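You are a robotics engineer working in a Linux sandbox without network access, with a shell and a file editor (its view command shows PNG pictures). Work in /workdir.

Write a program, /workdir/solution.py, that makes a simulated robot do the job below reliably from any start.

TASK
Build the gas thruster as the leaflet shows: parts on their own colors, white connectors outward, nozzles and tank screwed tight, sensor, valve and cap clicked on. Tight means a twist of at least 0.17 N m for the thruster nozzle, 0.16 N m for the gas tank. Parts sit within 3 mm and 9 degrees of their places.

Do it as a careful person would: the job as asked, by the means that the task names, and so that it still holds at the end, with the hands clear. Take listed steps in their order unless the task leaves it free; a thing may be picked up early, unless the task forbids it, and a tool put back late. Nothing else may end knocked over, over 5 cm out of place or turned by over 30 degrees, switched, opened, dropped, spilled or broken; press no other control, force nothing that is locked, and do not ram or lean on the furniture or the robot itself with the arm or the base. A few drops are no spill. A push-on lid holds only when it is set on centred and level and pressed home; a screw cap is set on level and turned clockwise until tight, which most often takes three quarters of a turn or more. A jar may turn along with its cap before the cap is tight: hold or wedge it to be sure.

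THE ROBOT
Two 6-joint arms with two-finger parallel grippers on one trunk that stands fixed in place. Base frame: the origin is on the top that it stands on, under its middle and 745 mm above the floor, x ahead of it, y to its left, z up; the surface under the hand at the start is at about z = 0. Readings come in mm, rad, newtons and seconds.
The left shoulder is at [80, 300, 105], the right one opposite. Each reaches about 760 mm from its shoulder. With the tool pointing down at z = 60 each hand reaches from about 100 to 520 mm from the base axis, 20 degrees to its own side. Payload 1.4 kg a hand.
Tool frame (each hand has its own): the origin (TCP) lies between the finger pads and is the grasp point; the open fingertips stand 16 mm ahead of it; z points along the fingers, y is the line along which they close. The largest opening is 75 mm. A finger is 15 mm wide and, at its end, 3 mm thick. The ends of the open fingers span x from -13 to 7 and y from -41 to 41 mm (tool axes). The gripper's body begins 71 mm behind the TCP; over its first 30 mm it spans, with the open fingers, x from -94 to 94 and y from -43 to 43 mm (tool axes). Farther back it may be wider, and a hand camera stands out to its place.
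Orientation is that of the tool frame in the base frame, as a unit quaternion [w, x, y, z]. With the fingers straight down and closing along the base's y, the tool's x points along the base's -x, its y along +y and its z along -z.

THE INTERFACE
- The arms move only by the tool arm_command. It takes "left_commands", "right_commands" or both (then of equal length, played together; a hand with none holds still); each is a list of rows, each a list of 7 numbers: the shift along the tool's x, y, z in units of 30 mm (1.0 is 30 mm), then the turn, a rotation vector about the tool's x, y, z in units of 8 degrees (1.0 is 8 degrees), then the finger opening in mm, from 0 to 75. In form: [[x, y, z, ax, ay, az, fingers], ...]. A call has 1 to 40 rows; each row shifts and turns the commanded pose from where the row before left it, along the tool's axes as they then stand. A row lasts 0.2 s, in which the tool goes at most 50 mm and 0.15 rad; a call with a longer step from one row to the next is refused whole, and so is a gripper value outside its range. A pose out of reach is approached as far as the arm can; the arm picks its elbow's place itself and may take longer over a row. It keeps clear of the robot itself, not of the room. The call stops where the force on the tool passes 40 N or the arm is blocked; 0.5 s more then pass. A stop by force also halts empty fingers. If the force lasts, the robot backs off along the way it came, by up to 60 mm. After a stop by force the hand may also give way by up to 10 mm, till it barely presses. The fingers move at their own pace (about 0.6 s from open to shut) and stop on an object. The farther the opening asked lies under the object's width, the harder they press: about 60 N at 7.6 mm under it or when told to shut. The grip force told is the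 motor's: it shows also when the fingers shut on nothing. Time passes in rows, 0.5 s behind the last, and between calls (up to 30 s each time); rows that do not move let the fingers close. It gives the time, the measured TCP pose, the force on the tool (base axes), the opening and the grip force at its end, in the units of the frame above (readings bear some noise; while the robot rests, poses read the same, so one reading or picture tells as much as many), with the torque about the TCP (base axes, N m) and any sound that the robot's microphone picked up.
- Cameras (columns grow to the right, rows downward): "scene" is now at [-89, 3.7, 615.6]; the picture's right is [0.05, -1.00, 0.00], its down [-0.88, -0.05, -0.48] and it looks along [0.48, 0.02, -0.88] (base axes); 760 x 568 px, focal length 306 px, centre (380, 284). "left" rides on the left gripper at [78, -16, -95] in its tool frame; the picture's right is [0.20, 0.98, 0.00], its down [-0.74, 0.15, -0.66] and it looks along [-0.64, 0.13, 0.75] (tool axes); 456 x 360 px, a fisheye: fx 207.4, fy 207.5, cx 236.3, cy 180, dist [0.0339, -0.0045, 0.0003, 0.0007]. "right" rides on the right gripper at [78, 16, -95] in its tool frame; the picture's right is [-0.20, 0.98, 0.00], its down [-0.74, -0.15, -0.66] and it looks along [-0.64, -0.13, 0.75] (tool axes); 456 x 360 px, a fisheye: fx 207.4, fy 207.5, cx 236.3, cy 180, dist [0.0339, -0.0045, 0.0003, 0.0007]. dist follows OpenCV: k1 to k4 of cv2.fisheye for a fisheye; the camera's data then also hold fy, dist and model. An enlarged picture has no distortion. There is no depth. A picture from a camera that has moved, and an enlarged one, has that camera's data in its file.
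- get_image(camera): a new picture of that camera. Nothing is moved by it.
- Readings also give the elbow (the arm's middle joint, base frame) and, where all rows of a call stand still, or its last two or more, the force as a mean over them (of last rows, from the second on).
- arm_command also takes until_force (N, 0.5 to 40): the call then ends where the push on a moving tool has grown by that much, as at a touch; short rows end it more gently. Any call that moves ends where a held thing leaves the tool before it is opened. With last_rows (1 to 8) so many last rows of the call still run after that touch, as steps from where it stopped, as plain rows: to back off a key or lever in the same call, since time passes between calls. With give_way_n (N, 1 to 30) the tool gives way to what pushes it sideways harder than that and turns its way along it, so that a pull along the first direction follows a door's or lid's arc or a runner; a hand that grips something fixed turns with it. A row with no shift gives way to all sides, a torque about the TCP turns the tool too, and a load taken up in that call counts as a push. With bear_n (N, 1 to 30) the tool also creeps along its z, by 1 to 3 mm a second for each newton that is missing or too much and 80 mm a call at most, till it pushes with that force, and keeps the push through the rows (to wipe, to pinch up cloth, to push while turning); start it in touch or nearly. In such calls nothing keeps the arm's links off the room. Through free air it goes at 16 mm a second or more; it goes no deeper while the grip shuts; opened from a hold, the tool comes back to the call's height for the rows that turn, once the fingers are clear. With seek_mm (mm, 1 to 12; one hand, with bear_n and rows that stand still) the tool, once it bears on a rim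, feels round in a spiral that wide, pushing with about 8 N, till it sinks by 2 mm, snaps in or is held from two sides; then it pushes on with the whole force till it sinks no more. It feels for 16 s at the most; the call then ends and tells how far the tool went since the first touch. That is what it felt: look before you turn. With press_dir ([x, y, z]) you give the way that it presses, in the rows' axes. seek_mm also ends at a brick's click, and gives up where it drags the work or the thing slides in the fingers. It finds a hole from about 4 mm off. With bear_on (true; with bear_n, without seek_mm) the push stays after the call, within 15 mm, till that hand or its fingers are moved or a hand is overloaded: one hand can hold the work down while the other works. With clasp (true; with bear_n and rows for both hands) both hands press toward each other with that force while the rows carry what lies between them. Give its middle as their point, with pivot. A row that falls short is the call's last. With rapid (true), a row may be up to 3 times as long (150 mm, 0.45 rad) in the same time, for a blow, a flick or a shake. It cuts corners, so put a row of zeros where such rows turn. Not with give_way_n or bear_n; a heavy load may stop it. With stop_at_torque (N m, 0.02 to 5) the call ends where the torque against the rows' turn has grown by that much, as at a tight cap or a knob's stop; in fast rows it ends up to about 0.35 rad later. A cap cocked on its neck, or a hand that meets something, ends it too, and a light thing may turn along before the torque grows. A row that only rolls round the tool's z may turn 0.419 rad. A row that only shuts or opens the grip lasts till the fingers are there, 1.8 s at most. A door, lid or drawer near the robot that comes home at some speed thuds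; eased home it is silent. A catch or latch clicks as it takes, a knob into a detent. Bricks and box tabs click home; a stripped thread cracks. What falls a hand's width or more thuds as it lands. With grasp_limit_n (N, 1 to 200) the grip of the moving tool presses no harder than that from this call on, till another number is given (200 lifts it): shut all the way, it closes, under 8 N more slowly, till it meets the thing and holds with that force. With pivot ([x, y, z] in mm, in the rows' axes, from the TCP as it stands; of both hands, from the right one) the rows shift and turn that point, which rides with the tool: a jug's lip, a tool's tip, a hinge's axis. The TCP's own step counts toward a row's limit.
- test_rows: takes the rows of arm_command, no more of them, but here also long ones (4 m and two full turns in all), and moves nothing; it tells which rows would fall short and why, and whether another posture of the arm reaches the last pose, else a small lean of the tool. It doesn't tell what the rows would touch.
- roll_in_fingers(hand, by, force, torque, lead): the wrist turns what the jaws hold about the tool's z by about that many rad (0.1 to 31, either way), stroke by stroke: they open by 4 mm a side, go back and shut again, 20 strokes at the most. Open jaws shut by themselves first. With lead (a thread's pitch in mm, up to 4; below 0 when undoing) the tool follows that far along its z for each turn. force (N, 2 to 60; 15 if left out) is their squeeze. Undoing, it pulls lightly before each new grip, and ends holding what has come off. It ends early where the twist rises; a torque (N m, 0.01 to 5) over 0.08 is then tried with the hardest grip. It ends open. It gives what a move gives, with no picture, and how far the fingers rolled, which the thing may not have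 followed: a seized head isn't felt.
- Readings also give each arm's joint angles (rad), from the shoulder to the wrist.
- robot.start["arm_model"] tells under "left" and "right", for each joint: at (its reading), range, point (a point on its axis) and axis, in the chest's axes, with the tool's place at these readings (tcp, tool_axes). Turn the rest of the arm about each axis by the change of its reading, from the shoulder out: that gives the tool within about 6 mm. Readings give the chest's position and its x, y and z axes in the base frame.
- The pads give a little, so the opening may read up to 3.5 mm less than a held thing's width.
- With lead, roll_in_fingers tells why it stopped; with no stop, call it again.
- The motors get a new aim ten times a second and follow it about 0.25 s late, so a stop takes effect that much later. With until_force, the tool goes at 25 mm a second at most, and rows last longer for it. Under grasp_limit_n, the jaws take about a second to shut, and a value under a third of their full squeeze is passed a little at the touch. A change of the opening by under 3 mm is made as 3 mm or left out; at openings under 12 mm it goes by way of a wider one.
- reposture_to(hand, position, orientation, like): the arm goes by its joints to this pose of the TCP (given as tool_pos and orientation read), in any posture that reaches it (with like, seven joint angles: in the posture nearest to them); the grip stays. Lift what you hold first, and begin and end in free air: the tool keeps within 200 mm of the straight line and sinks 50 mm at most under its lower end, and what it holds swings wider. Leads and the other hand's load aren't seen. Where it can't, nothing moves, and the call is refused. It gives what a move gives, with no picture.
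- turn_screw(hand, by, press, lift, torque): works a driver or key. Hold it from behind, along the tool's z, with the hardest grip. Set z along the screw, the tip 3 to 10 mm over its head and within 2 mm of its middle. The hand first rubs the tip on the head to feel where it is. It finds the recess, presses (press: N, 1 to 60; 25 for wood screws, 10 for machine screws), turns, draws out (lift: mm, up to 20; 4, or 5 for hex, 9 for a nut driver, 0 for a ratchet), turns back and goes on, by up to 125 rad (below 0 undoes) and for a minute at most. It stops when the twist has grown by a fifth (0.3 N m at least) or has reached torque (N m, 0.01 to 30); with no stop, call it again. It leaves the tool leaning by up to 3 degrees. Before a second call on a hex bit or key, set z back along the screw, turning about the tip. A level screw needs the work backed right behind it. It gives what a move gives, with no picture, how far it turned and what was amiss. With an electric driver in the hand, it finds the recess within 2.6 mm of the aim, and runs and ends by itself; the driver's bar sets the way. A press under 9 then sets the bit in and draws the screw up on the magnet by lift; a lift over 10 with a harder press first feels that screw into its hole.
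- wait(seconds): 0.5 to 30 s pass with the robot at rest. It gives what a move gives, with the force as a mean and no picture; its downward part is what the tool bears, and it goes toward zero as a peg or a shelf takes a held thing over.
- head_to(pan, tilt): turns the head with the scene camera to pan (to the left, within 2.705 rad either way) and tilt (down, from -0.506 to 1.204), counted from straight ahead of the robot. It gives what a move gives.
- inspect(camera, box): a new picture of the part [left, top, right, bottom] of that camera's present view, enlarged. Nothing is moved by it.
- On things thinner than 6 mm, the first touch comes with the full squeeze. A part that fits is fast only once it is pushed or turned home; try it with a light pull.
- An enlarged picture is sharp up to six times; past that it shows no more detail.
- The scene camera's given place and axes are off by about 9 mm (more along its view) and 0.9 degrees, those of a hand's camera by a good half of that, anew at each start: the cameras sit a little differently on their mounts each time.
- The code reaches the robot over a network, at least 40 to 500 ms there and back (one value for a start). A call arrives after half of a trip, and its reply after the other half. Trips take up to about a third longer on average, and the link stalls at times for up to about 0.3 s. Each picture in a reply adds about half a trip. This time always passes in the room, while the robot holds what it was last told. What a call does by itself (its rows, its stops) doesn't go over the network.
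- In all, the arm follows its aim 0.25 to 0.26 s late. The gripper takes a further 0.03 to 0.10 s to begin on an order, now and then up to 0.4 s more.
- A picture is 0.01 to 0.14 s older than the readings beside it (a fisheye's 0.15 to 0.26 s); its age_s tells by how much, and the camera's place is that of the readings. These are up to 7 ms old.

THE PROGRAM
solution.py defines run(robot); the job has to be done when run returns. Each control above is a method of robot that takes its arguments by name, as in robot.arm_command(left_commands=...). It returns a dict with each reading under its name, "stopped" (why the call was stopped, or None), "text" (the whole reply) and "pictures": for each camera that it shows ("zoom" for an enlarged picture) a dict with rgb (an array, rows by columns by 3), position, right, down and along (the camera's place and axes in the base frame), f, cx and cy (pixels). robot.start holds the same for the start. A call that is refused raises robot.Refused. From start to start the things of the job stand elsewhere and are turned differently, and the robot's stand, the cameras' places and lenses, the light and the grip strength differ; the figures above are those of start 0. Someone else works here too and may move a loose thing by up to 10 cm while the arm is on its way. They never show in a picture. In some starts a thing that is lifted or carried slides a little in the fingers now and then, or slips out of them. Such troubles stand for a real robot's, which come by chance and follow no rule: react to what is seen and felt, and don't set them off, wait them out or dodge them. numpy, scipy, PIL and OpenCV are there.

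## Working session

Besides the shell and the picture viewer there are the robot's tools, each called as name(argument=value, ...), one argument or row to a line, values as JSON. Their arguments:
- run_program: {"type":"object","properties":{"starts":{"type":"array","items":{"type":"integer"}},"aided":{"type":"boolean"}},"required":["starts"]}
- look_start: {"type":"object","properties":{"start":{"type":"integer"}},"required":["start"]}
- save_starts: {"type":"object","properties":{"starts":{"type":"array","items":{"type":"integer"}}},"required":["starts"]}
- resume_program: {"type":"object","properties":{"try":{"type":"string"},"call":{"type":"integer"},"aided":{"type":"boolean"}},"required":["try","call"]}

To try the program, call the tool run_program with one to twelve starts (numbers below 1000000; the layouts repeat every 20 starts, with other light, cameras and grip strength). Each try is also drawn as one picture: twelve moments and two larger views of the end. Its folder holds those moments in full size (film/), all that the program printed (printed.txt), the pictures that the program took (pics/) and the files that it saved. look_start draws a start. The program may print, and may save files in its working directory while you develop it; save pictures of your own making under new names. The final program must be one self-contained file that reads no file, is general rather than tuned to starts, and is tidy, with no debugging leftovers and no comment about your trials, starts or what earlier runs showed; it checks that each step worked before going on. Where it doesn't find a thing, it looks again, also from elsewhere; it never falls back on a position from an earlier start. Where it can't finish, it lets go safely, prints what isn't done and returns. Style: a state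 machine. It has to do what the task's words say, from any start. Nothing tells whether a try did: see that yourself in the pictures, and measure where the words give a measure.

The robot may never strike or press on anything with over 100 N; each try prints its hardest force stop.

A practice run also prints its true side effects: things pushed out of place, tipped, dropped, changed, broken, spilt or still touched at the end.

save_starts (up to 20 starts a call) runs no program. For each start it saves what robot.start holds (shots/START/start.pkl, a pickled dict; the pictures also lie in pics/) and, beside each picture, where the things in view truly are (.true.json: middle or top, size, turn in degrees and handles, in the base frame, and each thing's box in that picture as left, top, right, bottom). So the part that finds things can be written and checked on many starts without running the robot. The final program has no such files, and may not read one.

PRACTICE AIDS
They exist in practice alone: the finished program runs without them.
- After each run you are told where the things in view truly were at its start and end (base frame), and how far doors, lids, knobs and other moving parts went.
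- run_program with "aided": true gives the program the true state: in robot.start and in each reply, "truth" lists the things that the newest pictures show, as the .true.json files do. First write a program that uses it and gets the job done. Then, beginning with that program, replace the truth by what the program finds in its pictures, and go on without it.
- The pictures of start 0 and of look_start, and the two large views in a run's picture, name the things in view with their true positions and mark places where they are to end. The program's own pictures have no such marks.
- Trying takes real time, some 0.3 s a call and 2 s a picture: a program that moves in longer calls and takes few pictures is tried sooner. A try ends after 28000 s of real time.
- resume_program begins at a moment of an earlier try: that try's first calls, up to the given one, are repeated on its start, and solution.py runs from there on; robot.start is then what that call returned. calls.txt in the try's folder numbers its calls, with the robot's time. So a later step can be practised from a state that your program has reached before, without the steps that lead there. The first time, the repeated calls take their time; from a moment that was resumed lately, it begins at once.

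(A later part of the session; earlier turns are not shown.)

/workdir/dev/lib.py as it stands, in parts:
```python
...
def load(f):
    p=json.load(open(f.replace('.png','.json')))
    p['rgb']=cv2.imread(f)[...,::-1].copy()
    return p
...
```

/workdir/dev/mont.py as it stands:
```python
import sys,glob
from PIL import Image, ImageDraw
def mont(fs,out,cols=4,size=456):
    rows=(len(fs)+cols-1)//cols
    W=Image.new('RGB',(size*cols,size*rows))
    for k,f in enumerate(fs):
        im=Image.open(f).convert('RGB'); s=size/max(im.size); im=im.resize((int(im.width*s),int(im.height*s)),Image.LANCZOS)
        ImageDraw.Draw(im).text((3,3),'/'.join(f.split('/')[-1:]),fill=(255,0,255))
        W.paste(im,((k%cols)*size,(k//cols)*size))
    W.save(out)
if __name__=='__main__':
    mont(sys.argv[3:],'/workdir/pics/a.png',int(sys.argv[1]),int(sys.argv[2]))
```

View /workdir/start0/pics/000_scene.png

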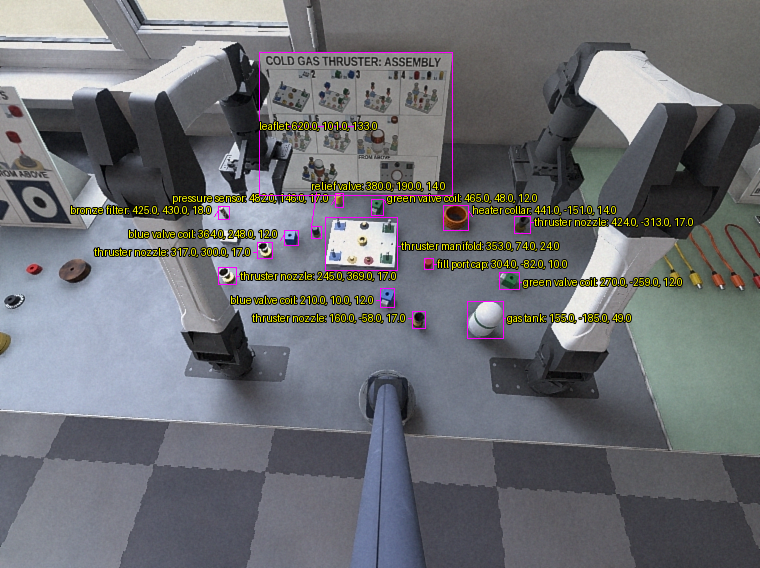

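View /workdir/pics/plan.png

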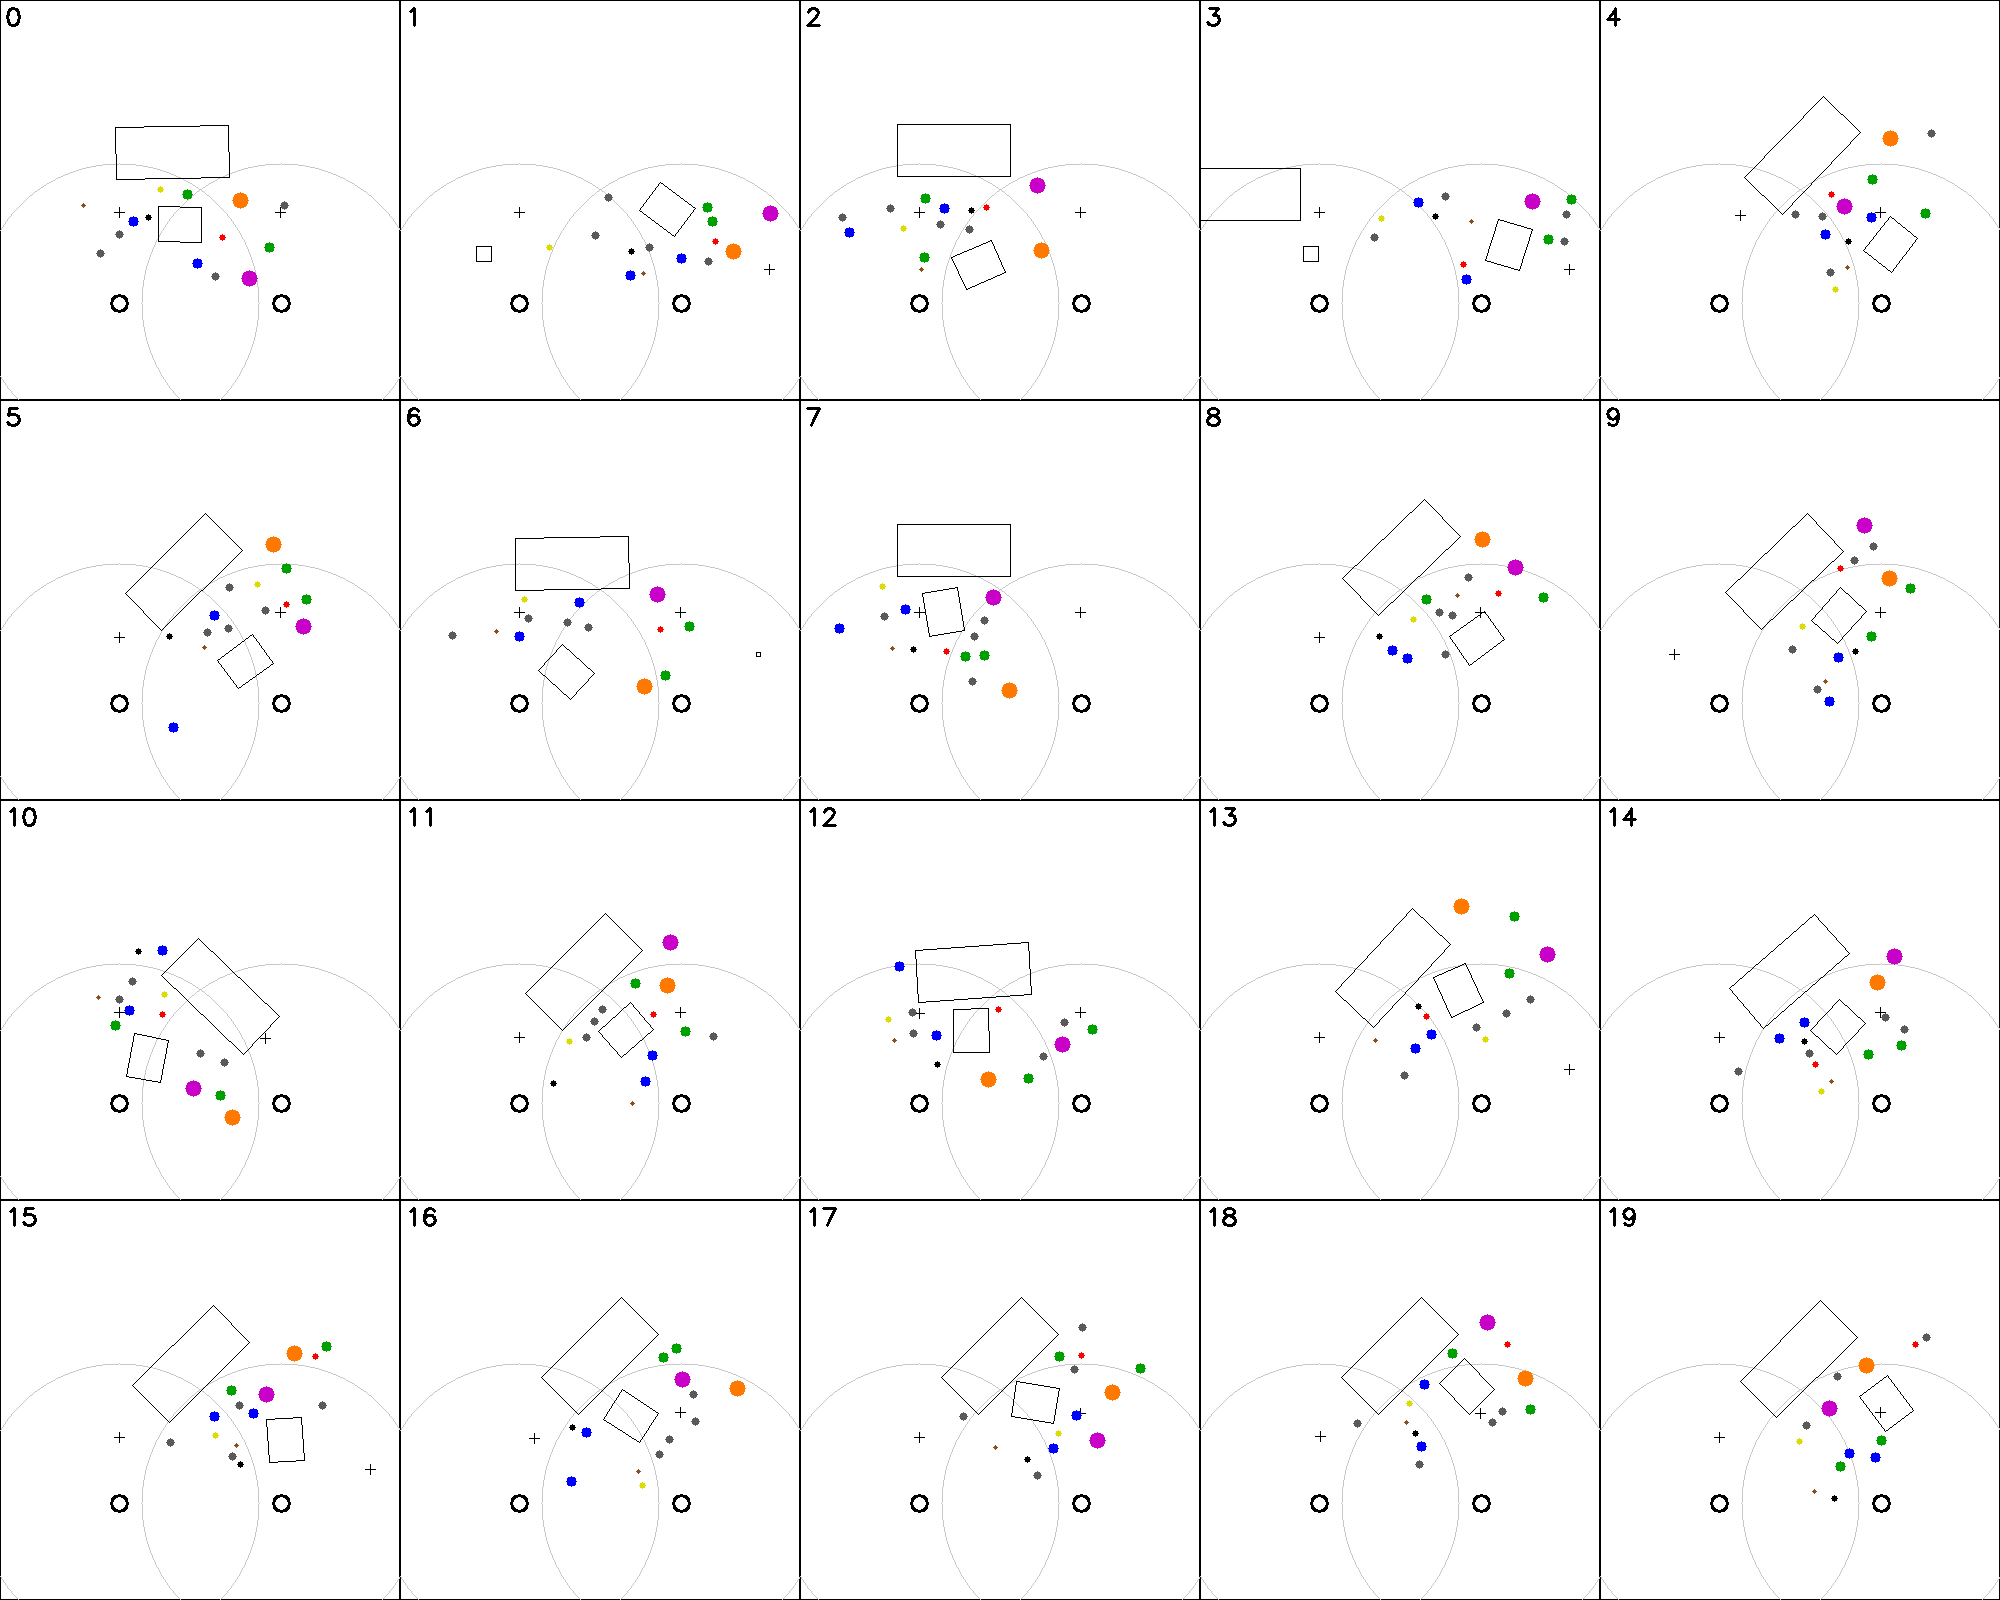

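```bash
cd /workdir; ls runs/005_start0 runs/005_start0/pics | head -80; cat dev/e3.py; cat dev/cal0.py; ls shots/0 shots/0/pics; python3 -c "
import json
t=json.load(open('shots/0/pics/'+[f for f in __import__('os').listdir('shots/0/pics') if 'scene.true' in f][0]))
for x in (t if isinstance(t,list) else t['things']): print(x)
"
```

```text
runs/005_start0:
calls.txt
film
film.png
log.pkl
pics
printed.txt
solution.py

runs/005_start0/pics:
000_left.json
000_left.png
000_right.json
000_right.png
000_scene.json
000_scene.png
005_zoom.json
005_zoom.png
009_zoom.json
009_zoom.png
013_zoom.json
013_zoom.png
016_zoom.json
016_zoom.png
022_zoom.json
022_zoom.png
026_zoom.json
026_zoom.png
030_zoom.json
030_zoom.png
033_zoom.json
033_zoom.png
039_zoom.json
039_zoom.png
043_zoom.json
043_zoom.png
047_zoom.json
047_zoom.png
050_zoom.json
050_zoom.png
056_zoom.json
056_zoom.png
060_zoom.json
060_zoom.png
063_zoom.json
063_zoom.png
067_zoom.json
067_zoom.png
073_zoom.json
073_zoom.png
076_zoom.json
076_zoom.png
080_zoom.json
080_zoom.png
088_zoom.json
088_zoom.png
092_zoom.json
092_zoom.png
096_zoom.json
096_zoom.png
102_zoom.json
102_zoom.png
105_zoom.json
105_zoom.png
109_zoom.json
109_zoom.png
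112_zoom.json
112_zoom.png
118_zoom.json
118_zoom.png
122_zoom.json
122_zoom.png
125_zoom.json
125_zoom.png
129_zoom.json
129_zoom.png
134_zoom.json
134_zoom.png
138_zoom.json
138_zoom.png
def run(robot):
    b=B(robot)
    T={}
    for t in robot.start['truth']: T.setdefault(t['name'],[]).append(t)
    def views(h,t,half,specs):
        c=np.array(t['centre'],float); base=np.array([60,300 if h=='left' else -300,0])
        az=np.arctan2(c[1]-base[1],c[0]-base[0])
        p,R=pose(b.r,h); b.go(h,[p[0],p[1],125],R,75,step=35)
        b.go(h,[c[0],c[1],125],down(az),75,step=35) if t['name']!='gas tank' else None
        for dyaw,tilt,back,z in specs:
            R=down(az+np.radians(dyaw))@rotv([0,np.radians(-tilt),0])
            p=np.array([c[0],c[1],z])+back*down(az+np.radians(dyaw))[:,0]
            b.go(h,p,R,75); b.call('wait',seconds=0.7); b.show(h,t['name'],R)
            zoom(b,h,c,half)
    S=[(0,0,0,55),(60,0,0,55),(0,25,25,50),(0,0,-60,60)]
    views('left',T['blue valve coil'][0],40,S)
    views('left',T['thruster nozzle'][0],40,S)
    views('left',T['bronze filter'][0],40,S)
    views('left',T['relief valve'][0],40,S)
    views('left',T['pressure sensor'][0],40,S[:3])
    p,R=pose(b.r,'left'); b.go('left',[p[0],p[1],125],R,75); b.go('left',[300,350,125],down(),75)
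    views('right',T['heater collar'][0],60,S[:3])
    views('right',T['fill port cap'][0],40,S)
    views('right',T['green valve coil'][1],40,S)
    b.go('right',[270,-259,135],down(),75)
    views('right',T['gas tank'][0],70,[(0,0,0,130),(40,0,0,130),(-40,0,10,125)])
    p=b.call('get_image',camera='scene')['pictures']['scene']
    u,v=project(p,[155,-185,49])[0]
    b.go('right',[350,-350,135],down(),75)
    b.call('inspect',camera='scene',box=[int(u-60),int(v-45),int(u+60),int(v+45)])
    b.call('inspect',camera='scene',box=[180,190,300,280])
    b.save()
exec(open('/workdir/dev/lib.py').read())
sys.path.insert(0,'dev'); import base
from scipy.optimize import least_squares
out={}
for run,s in(('006_start0',0),('006_start12',12),('006_start26',6)):
    st=pickle.load(open(f'shots/{s}/start.pkl','rb')); L=pickle.load(open(f'runs/{run}/log.pkl','rb'))
    t=[t for t in json.load(open(f'shots/{s}/pics/000_scene.true.json'))['things'] if 'manifold' in t['name']][0]
    M=upright(*t['centre'][:2],0,np.radians(t['yaw']))
    fs=sorted(glob.glob(f'runs/{run}/pics/*zoom.png')); k=0
    for n,kw,r,p in L:
        if 'left_tool_pos' in r: last=r
        if n!='inspect': continue
        h=kw['camera']; pic=Picture(load(fs[k])); k+=1
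        best=None
        for tw in ([0,0,0],[3,0,0],[-3,0,0],[0,3,0],[0,-3,0],[0,0,3],[0,0,-3]):
            F,sc=search(pic,MANIFOLD,nudged(M,np.r_[0,0,0,np.radians(tw)]),30,blur=3)
            f=fit([pic],MANIFOLD,F,spread(20,5),windows=(14,14,10,7,5,3,3))
            if best is None or f.count>best.count: best=f
            if f.support>.75: break
        f=best; sd=np.sqrt(np.diag(np.linalg.inv(f.information+1e-6*np.eye(6))))
        d=difference(f.frame,M)
        out.setdefault((run,h),[]).append(dict(M=M,f=f.frame,info=f.information,support=f.support,count=f.count,cam=pic.frame,r=last,sd=sd))
pickle.dump(out,open('dev/cal0.pkl','wb'))
for k,v in out.items(): print(k,sum(x['support']>.55 and x['count']>120 for x in v),np.array([x['support'] for x in v]))
shots/0:
pics
start.pkl

shots/0/pics:
000_left.json
000_left.png
000_left.true.json
000_right.json
000_right.png
000_right.true.json
000_scene.json
000_scene.png
000_scene.true.json
{'name': 'thruster manifold', 'centre': [353.0, 74.0, 24.0], 'size': [160.0, 130.0, 47.0], 'yaw': -91.0, 'tilt': 0, 'foot_top_z': [0.0, 47.0], 'box': [325, 217, 397, 270]}
{'name': 'blue valve coil', 'centre': [364.0, 248.0, 12.0], 'size': [33.0, 24.0, 24.0], 'yaw': 1.0, 'tilt': 0, 'foot_top_z': [0.0, 24.0], 'box': [284, 230, 298, 245]}
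{'name': 'blue valve coil', 'centre': [210.0, 10.0, 12.0], 'size': [33.0, 24.0, 24.0], 'yaw': 163.0, 'tilt': 0, 'foot_top_z': [0.0, 24.0], 'box': [380, 288, 394, 307]}
{'name': 'green valve coil', 'centre': [465.0, 48.0, 12.0], 'size': [33.0, 24.0, 24.0], 'yaw': 161.0, 'tilt': 0, 'foot_top_z': [0.0, 24.0], 'box': [371, 199, 383, 215]}
{'name': 'green valve coil', 'centre': [270.0, -259.0, 12.0], 'size': [33.0, 24.0, 24.0], 'yaw': 58.0, 'tilt': 0, 'foot_top_z': [0.0, 24.0], 'box': [499, 272, 519, 289]}
{'name': 'bronze filter', 'centre': [425.0, 430.0, 18.0], 'size': [12.0, 12.0, 36.0], 'yaw': -13.0, 'tilt': 0, 'foot_top_z': [0.0, 36.0], 'box': [218, 206, 229, 219]}
{'name': 'heater collar', 'centre': [441.0, -151.0, 14.0], 'size': [56.0, 56.0, 28.0], 'yaw': -121.0, 'tilt': 0, 'foot_top_z': [0.0, 28.0], 'box': [443, 205, 468, 230]}
{'name': 'thruster nozzle', 'centre': [317.0, 300.0, 17.0], 'size': [24.0, 24.0, 34.0], 'yaw': -169.0, 'tilt': 0, 'foot_top_z': [0.0, 34.0], 'box': [257, 242, 272, 258]}
{'name': 'thruster nozzle', 'centre': [245.0, 369.0, 17.0], 'size': [24.0, 24.0, 34.0], 'yaw': 15.0, 'tilt': 0, 'foot_top_z': [0.0, 34.0], 'box': [218, 267, 236, 284]}
{'name': 'thruster nozzle', 'centre': [160.0, -58.0, 17.0], 'size': [24.0, 24.0, 34.0], 'yaw': -139.0, 'tilt': 0, 'foot_top_z': [0.0, 34.0], 'box': [412, 311, 425, 328]}
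{'name': 'thruster nozzle', 'centre': [424.0, -313.0, 17.0], 'size': [24.0, 24.0, 34.0], 'yaw': -108.0, 'tilt': 0, 'foot_top_z': [0.0, 34.0], 'box': [514, 216, 530, 233]}
{'name': 'gas tank', 'centre': [155.0, -185.0, 49.0], 'size': [56.0, 56.0, 98.0], 'yaw': 10.0, 'tilt': 0, 'foot_top_z': [0.0, 98.0], 'box': [467, 301, 503, 338]}
{'name': 'pressure sensor', 'centre': [482.0, 146.0, 17.0], 'size': [18.0, 18.0, 33.0], 'yaw': 150.0, 'tilt': 0, 'foot_top_z': [0.0, 33.0], 'box': [335, 193, 343, 207]}
{'name': 'relief valve', 'centre': [380.0, 190.0, 14.0], 'size': [18.0, 18.0, 28.0], 'yaw': -137.0, 'tilt': 0, 'foot_top_z': [0.0, 28.0], 'box': [311, 226, 321, 238]}
{'name': 'fill port cap', 'centre': [304.0, -82.0, 10.0], 'size': [18.0, 18.0, 19.0], 'yaw': -146.0, 'tilt': 0, 'foot_top_z': [0.0, 19.0], 'box': [424, 258, 433, 269]}
{'name': 'leaflet', 'centre': [620.0, 101.0, 133.0], 'size': [420.0, 193.0, 265.0], 'yaw': -89.0, 'tilt': 0, 'foot_top_z': [0.0, 265.0], 'box': [259, 52, 452, 195]}
```

```bash
cd /workdir; python3 dev/mont.py 6 330 runs/005_start0/pics/*zoom.png; ls runs/005_start0/pics/*zoom.png | wc -l; ls runs/005_start0/pics/*zoom.png | sed 's/.*\///' | tr '\n' ' '
```

```text
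35
005_zoom.png 009_zoom.png 013_zoom.png 016_zoom.png 022_zoom.png 026_zoom.png 030_zoom.png 033_zoom.png 039_zoom.png 043_zoom.png 047_zoom.png 050_zoom.png 056_zoom.png 060_zoom.png 063_zoom.png 067_zoom.png 073_zoom.png 076_zoom.png 080_zoom.png 088_zoom.png 092_zoom.png 096_zoom.png 102_zoom.png 105_zoom.png 109_zoom.png 112_zoom.png 118_zoom.png 122_zoom.png 125_zoom.png 129_zoom.png 134_zoom.png 138_zoom.png 141_zoom.png 144_zoom.png 145_zoom.png 
```

View /workdir/pics/a.png

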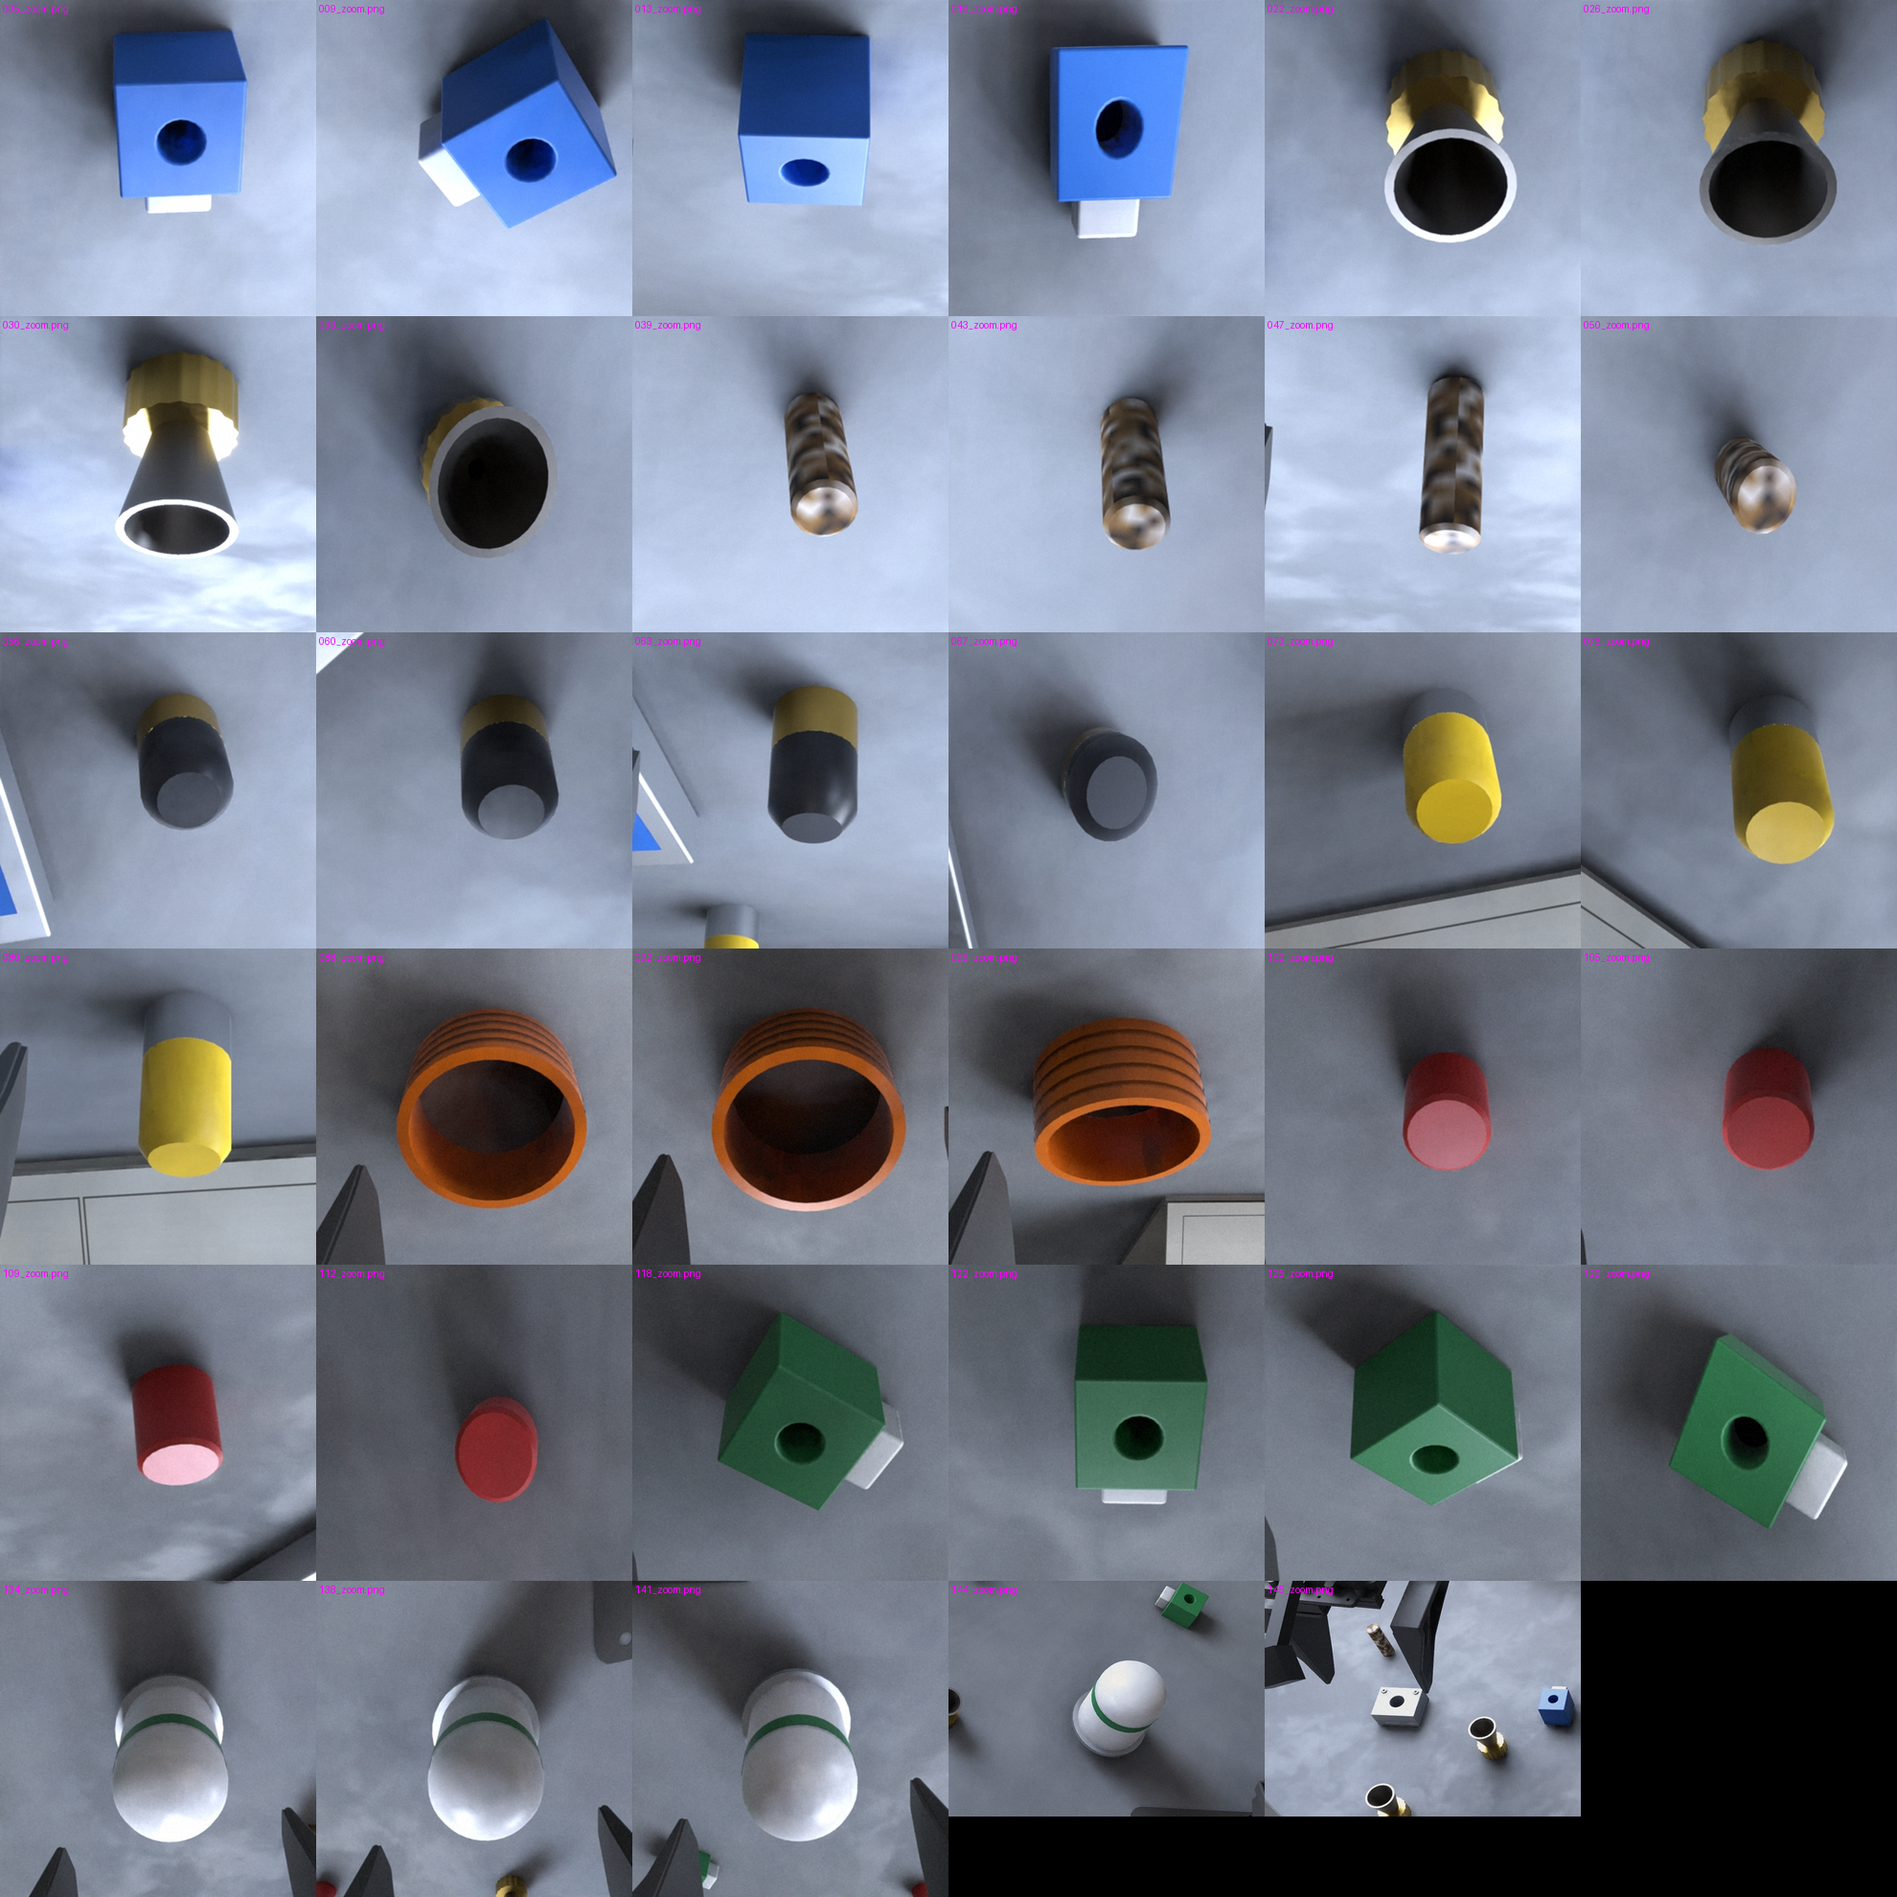

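```bash
cd /workdir; python3 -c "
import pickle,numpy as np
L=pickle.load(open('runs/005_start0/log.pkl','rb'))
for n,k,r,p in L[:6]:
    print(n,{a:b for a,b in r.items() if a.startswith('left') },p)
st=pickle.load(open('shots/0/start.pkl','rb'))
print(st['arm_model']['right']); print(st['arm_model']['left']); print(st.keys()); print({k:v for k,v in st['pictures']['left'].items() if k!='rgb'})
" | cut -c1-1500
```

```text
arm_command {'left_tool_pos': [396.8, 297.1, 125.1], 'left_orientation': [-0.012, 0.0, 1.0, -0.001], 'left_wrist_force': [-4.4, -0.1, -2.1], 'left_wrist_torque': [-0.01, -0.04, 0.02], 'left_finger_gap': 75.0, 'left_grasp_force': 0.0, 'left_joint angles': [0.007, 0.45, 0.0, 1.274, 1.44, 1.569, 0.007], 'left_elbow': [195.0, 299.0, 343.0], "left joints allow a turn about the tool's z of": [2.094, -2.094]} {}
arm_command {'left_tool_pos': [364.9, 249.7, 125.0], 'left_orientation': [-0.001, 0.084, 0.996, -0.002], 'left_wrist_force': [5.8, -0.7, 3.0], 'left_wrist_torque': [-0.06, 0.04, 0.0], 'left_finger_gap': 75.0, 'left_grasp_force': 0.0, 'left_joint angles': [0.162, 0.314, 0.0, 1.461, 1.368, 1.567, -0.005], 'left_elbow': [159.9, 284.1, 356.1], "left joints allow a turn about the tool's z of": [2.094, -2.094]} {}
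arm_command {'left_tool_pos': [364.7, 248.4, 58.5], 'left_orientation': [0.003, 0.085, 0.996, -0.003], 'left_wrist_force': [1.1, 0.1, 1.5], 'left_wrist_torque': [-0.01, 0.07, -0.02], 'left_finger_gap': 75.0, 'left_grasp_force': 0.1, 'left_joint angles': [0.166, 0.328, 0.0, 1.705, 1.1, 1.566, -0.003], 'left_elbow': [163.9, 283.1, 355.0], "left joints allow a turn about the tool's z of": [2.094, -2.094]} {}
wait {'left_tool_pos': [364.6, 248.5, 58.6], 'left_orientation': [0.003, 0.085, 0.996, -0.003], 'left_wrist_force': [-0.3, 1.1, 0.5], 'left_mean force': [0.37, 0.3, 0.56], 'left_wrist_torque': [0.0, 0.03, -0.02], 'left_finger_gap': 75.0, 'left_grasp_force': 0.1, 'left_joint angles': [0.166, 0.328, 0.0, 1.705, 1.101, 1.566, -0.003], 'left_elbow': [163.9, 283.1, 355.0]} {}
inspect {} {'zoom': {'position': array([284.4, 246.3, 152. ]), 'right': array([-0.0365,  0.9993, -0.0057]), 'down': array([0.7504, 0.0312, 0.6603]), 'along': array([ 0.6601,  0.0198, -0.7509]), 'f': 1108.8, 'cx': 235.6, 'cy': 472.0, 'age_s': 0.206}}
arm_command {'left_tool_pos': [362.2, 245.2, 50.9], 'left_orientation': [-0.001, -0.422, 0.907, 0.006], 'left_wrist_force': [7.3, -0.6, 0.9], 'left_wrist_torque': [-0.03, 0.08, -0.01], 'left_finger_gap': 75.0, 'left_grasp_force': 0.1, 'left_joint angles': [0.068, 0.271, 0.0, 1.813, 1.066, 1.581, 0.939], 'left_elbow': [149.9, 293.9, 359.2], "left joints allow a turn about the tool's z of": [3.142, -1.047]} {}
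{'at': [0.00628, 0.46391, 0.0, 1.28212, 1.4303, 1.56643, 0.00628], 'range': [[-2.58309, 3.01942], [-1.53589, 2.05949], [0.0, 0.0], [0.03491, 3.05433], [-1.53589, 1.53589], [0.03491, 3.10669], [-2.05949, 2.05949]], 'point': [[60.0, -300.0, -40.9], [80.0, -299.8, 0.0], [80.0, -299.8, 0.0], [198.1, -299.1, 236.1], [449.8, -297.5, 252.5], [486.7, -297.3, 177.2], [446.0, -297.4, 143.3]], 'axis': [[0.0, 0.0, 1.0], [-0.0063, 1.0, 0.0], [0.0, 0.0, 0.0], [-0.0063, 1.0, 0.0], [-0.0063, 1.0, 0.0], [-0.9994, -0.0063, 0.0347], [-0.0347, 0.0042, -0.9994]], 'slides': [False, False, False, False, False, False, False], 'tcp': [397.5, -296.9, 13.9], 'tool_axes': [[-0.9994, 0.0, 0.0347], [0.0001, 1.0, 0.0042], [-0.0347, 0.0042, -0.9994]]}
{'at': [0.00698, 0.45012, 0.0, 1.33413, 1.38335, 1.56923, 0.0075], 'range': [[-2.58309, 3.01942], [-1.53589, 2.05949], [0.0, 0.0], [0.03491, 3.05433], [-1.53589, 1.53589], [0.03491, 3.10669], [-2.05949, 2.05949]], 'point': [[60.0, 300.0, -40.9], [80.0, 299.8, 0.0], [80.0, 299.8, 0.0], [194.9, 299.0, 237.7], [447.0, 297.3, 244.5], [484.6, 297.0, 169.5], [444.2, 297.3, 135.2]], 'axis': [[0.0, 0.0, -1.0], [0.007, 1.0, 0.0], [0.0, 0.0, 0.0], [0.007, 1.0, 0.0], [0.007, 1.0, 0.0], [0.9996, -0.007, -0.0259], [0.0259, 0.0014, 0.9997]], 'slides': [False, False, False, False, False, False, False], 'tcp': [396.8, 297.1, 5.4], 'tool_axes': [[-0.9997, -0.0005, 0.0259], [-0.0005, 1.0, -0.0014], [-0.0259, -0.0014, -0.9997]]}
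dict_keys(['stopped', 'text', 'time_s', 'left_tool_pos', 'left_orientation', 'left_wrist_force', 'left_wrist_torque', 'left_finger_gap', 'left_grasp_force', 'left_joint angles', 'left_elbow', 'right_tool_pos', 'right_orientation', 'right_wrist_force', 'right_wrist_torque', 'right_finger_gap', 'right_grasp_force', 'right_joint angles', 'right_elbow', 'chest position', 'chest axes', 'head pan, tilt', 'pictures', 'arm_model'])
{'position': array([321.4, 281.3, 206.3]), 'right': array([-0.205 ,  0.9788,  0.0043]), 'down': array([0.7556, 0.1555, 0.6363]), 'along': array([ 0.6221,  0.1337, -0.7714]), 'f': 207.4, 'cx': 236.3, 'cy': 180.0, 'fy': 207.5, 'dist': array([ 0.0339, -0.0045,  0.0003,  0.0007]), 'model': 'fisheye', 'age_s': 0.215}
```

```bash
cd /workdir; python3 dev/mont.py 5 400 $(for i in 0 1 2 3 4 6 7 10 12 13 15 16 17 18 19; do echo shots/$i/pics/000_scene.png; done)
```

```text
(no output)
```

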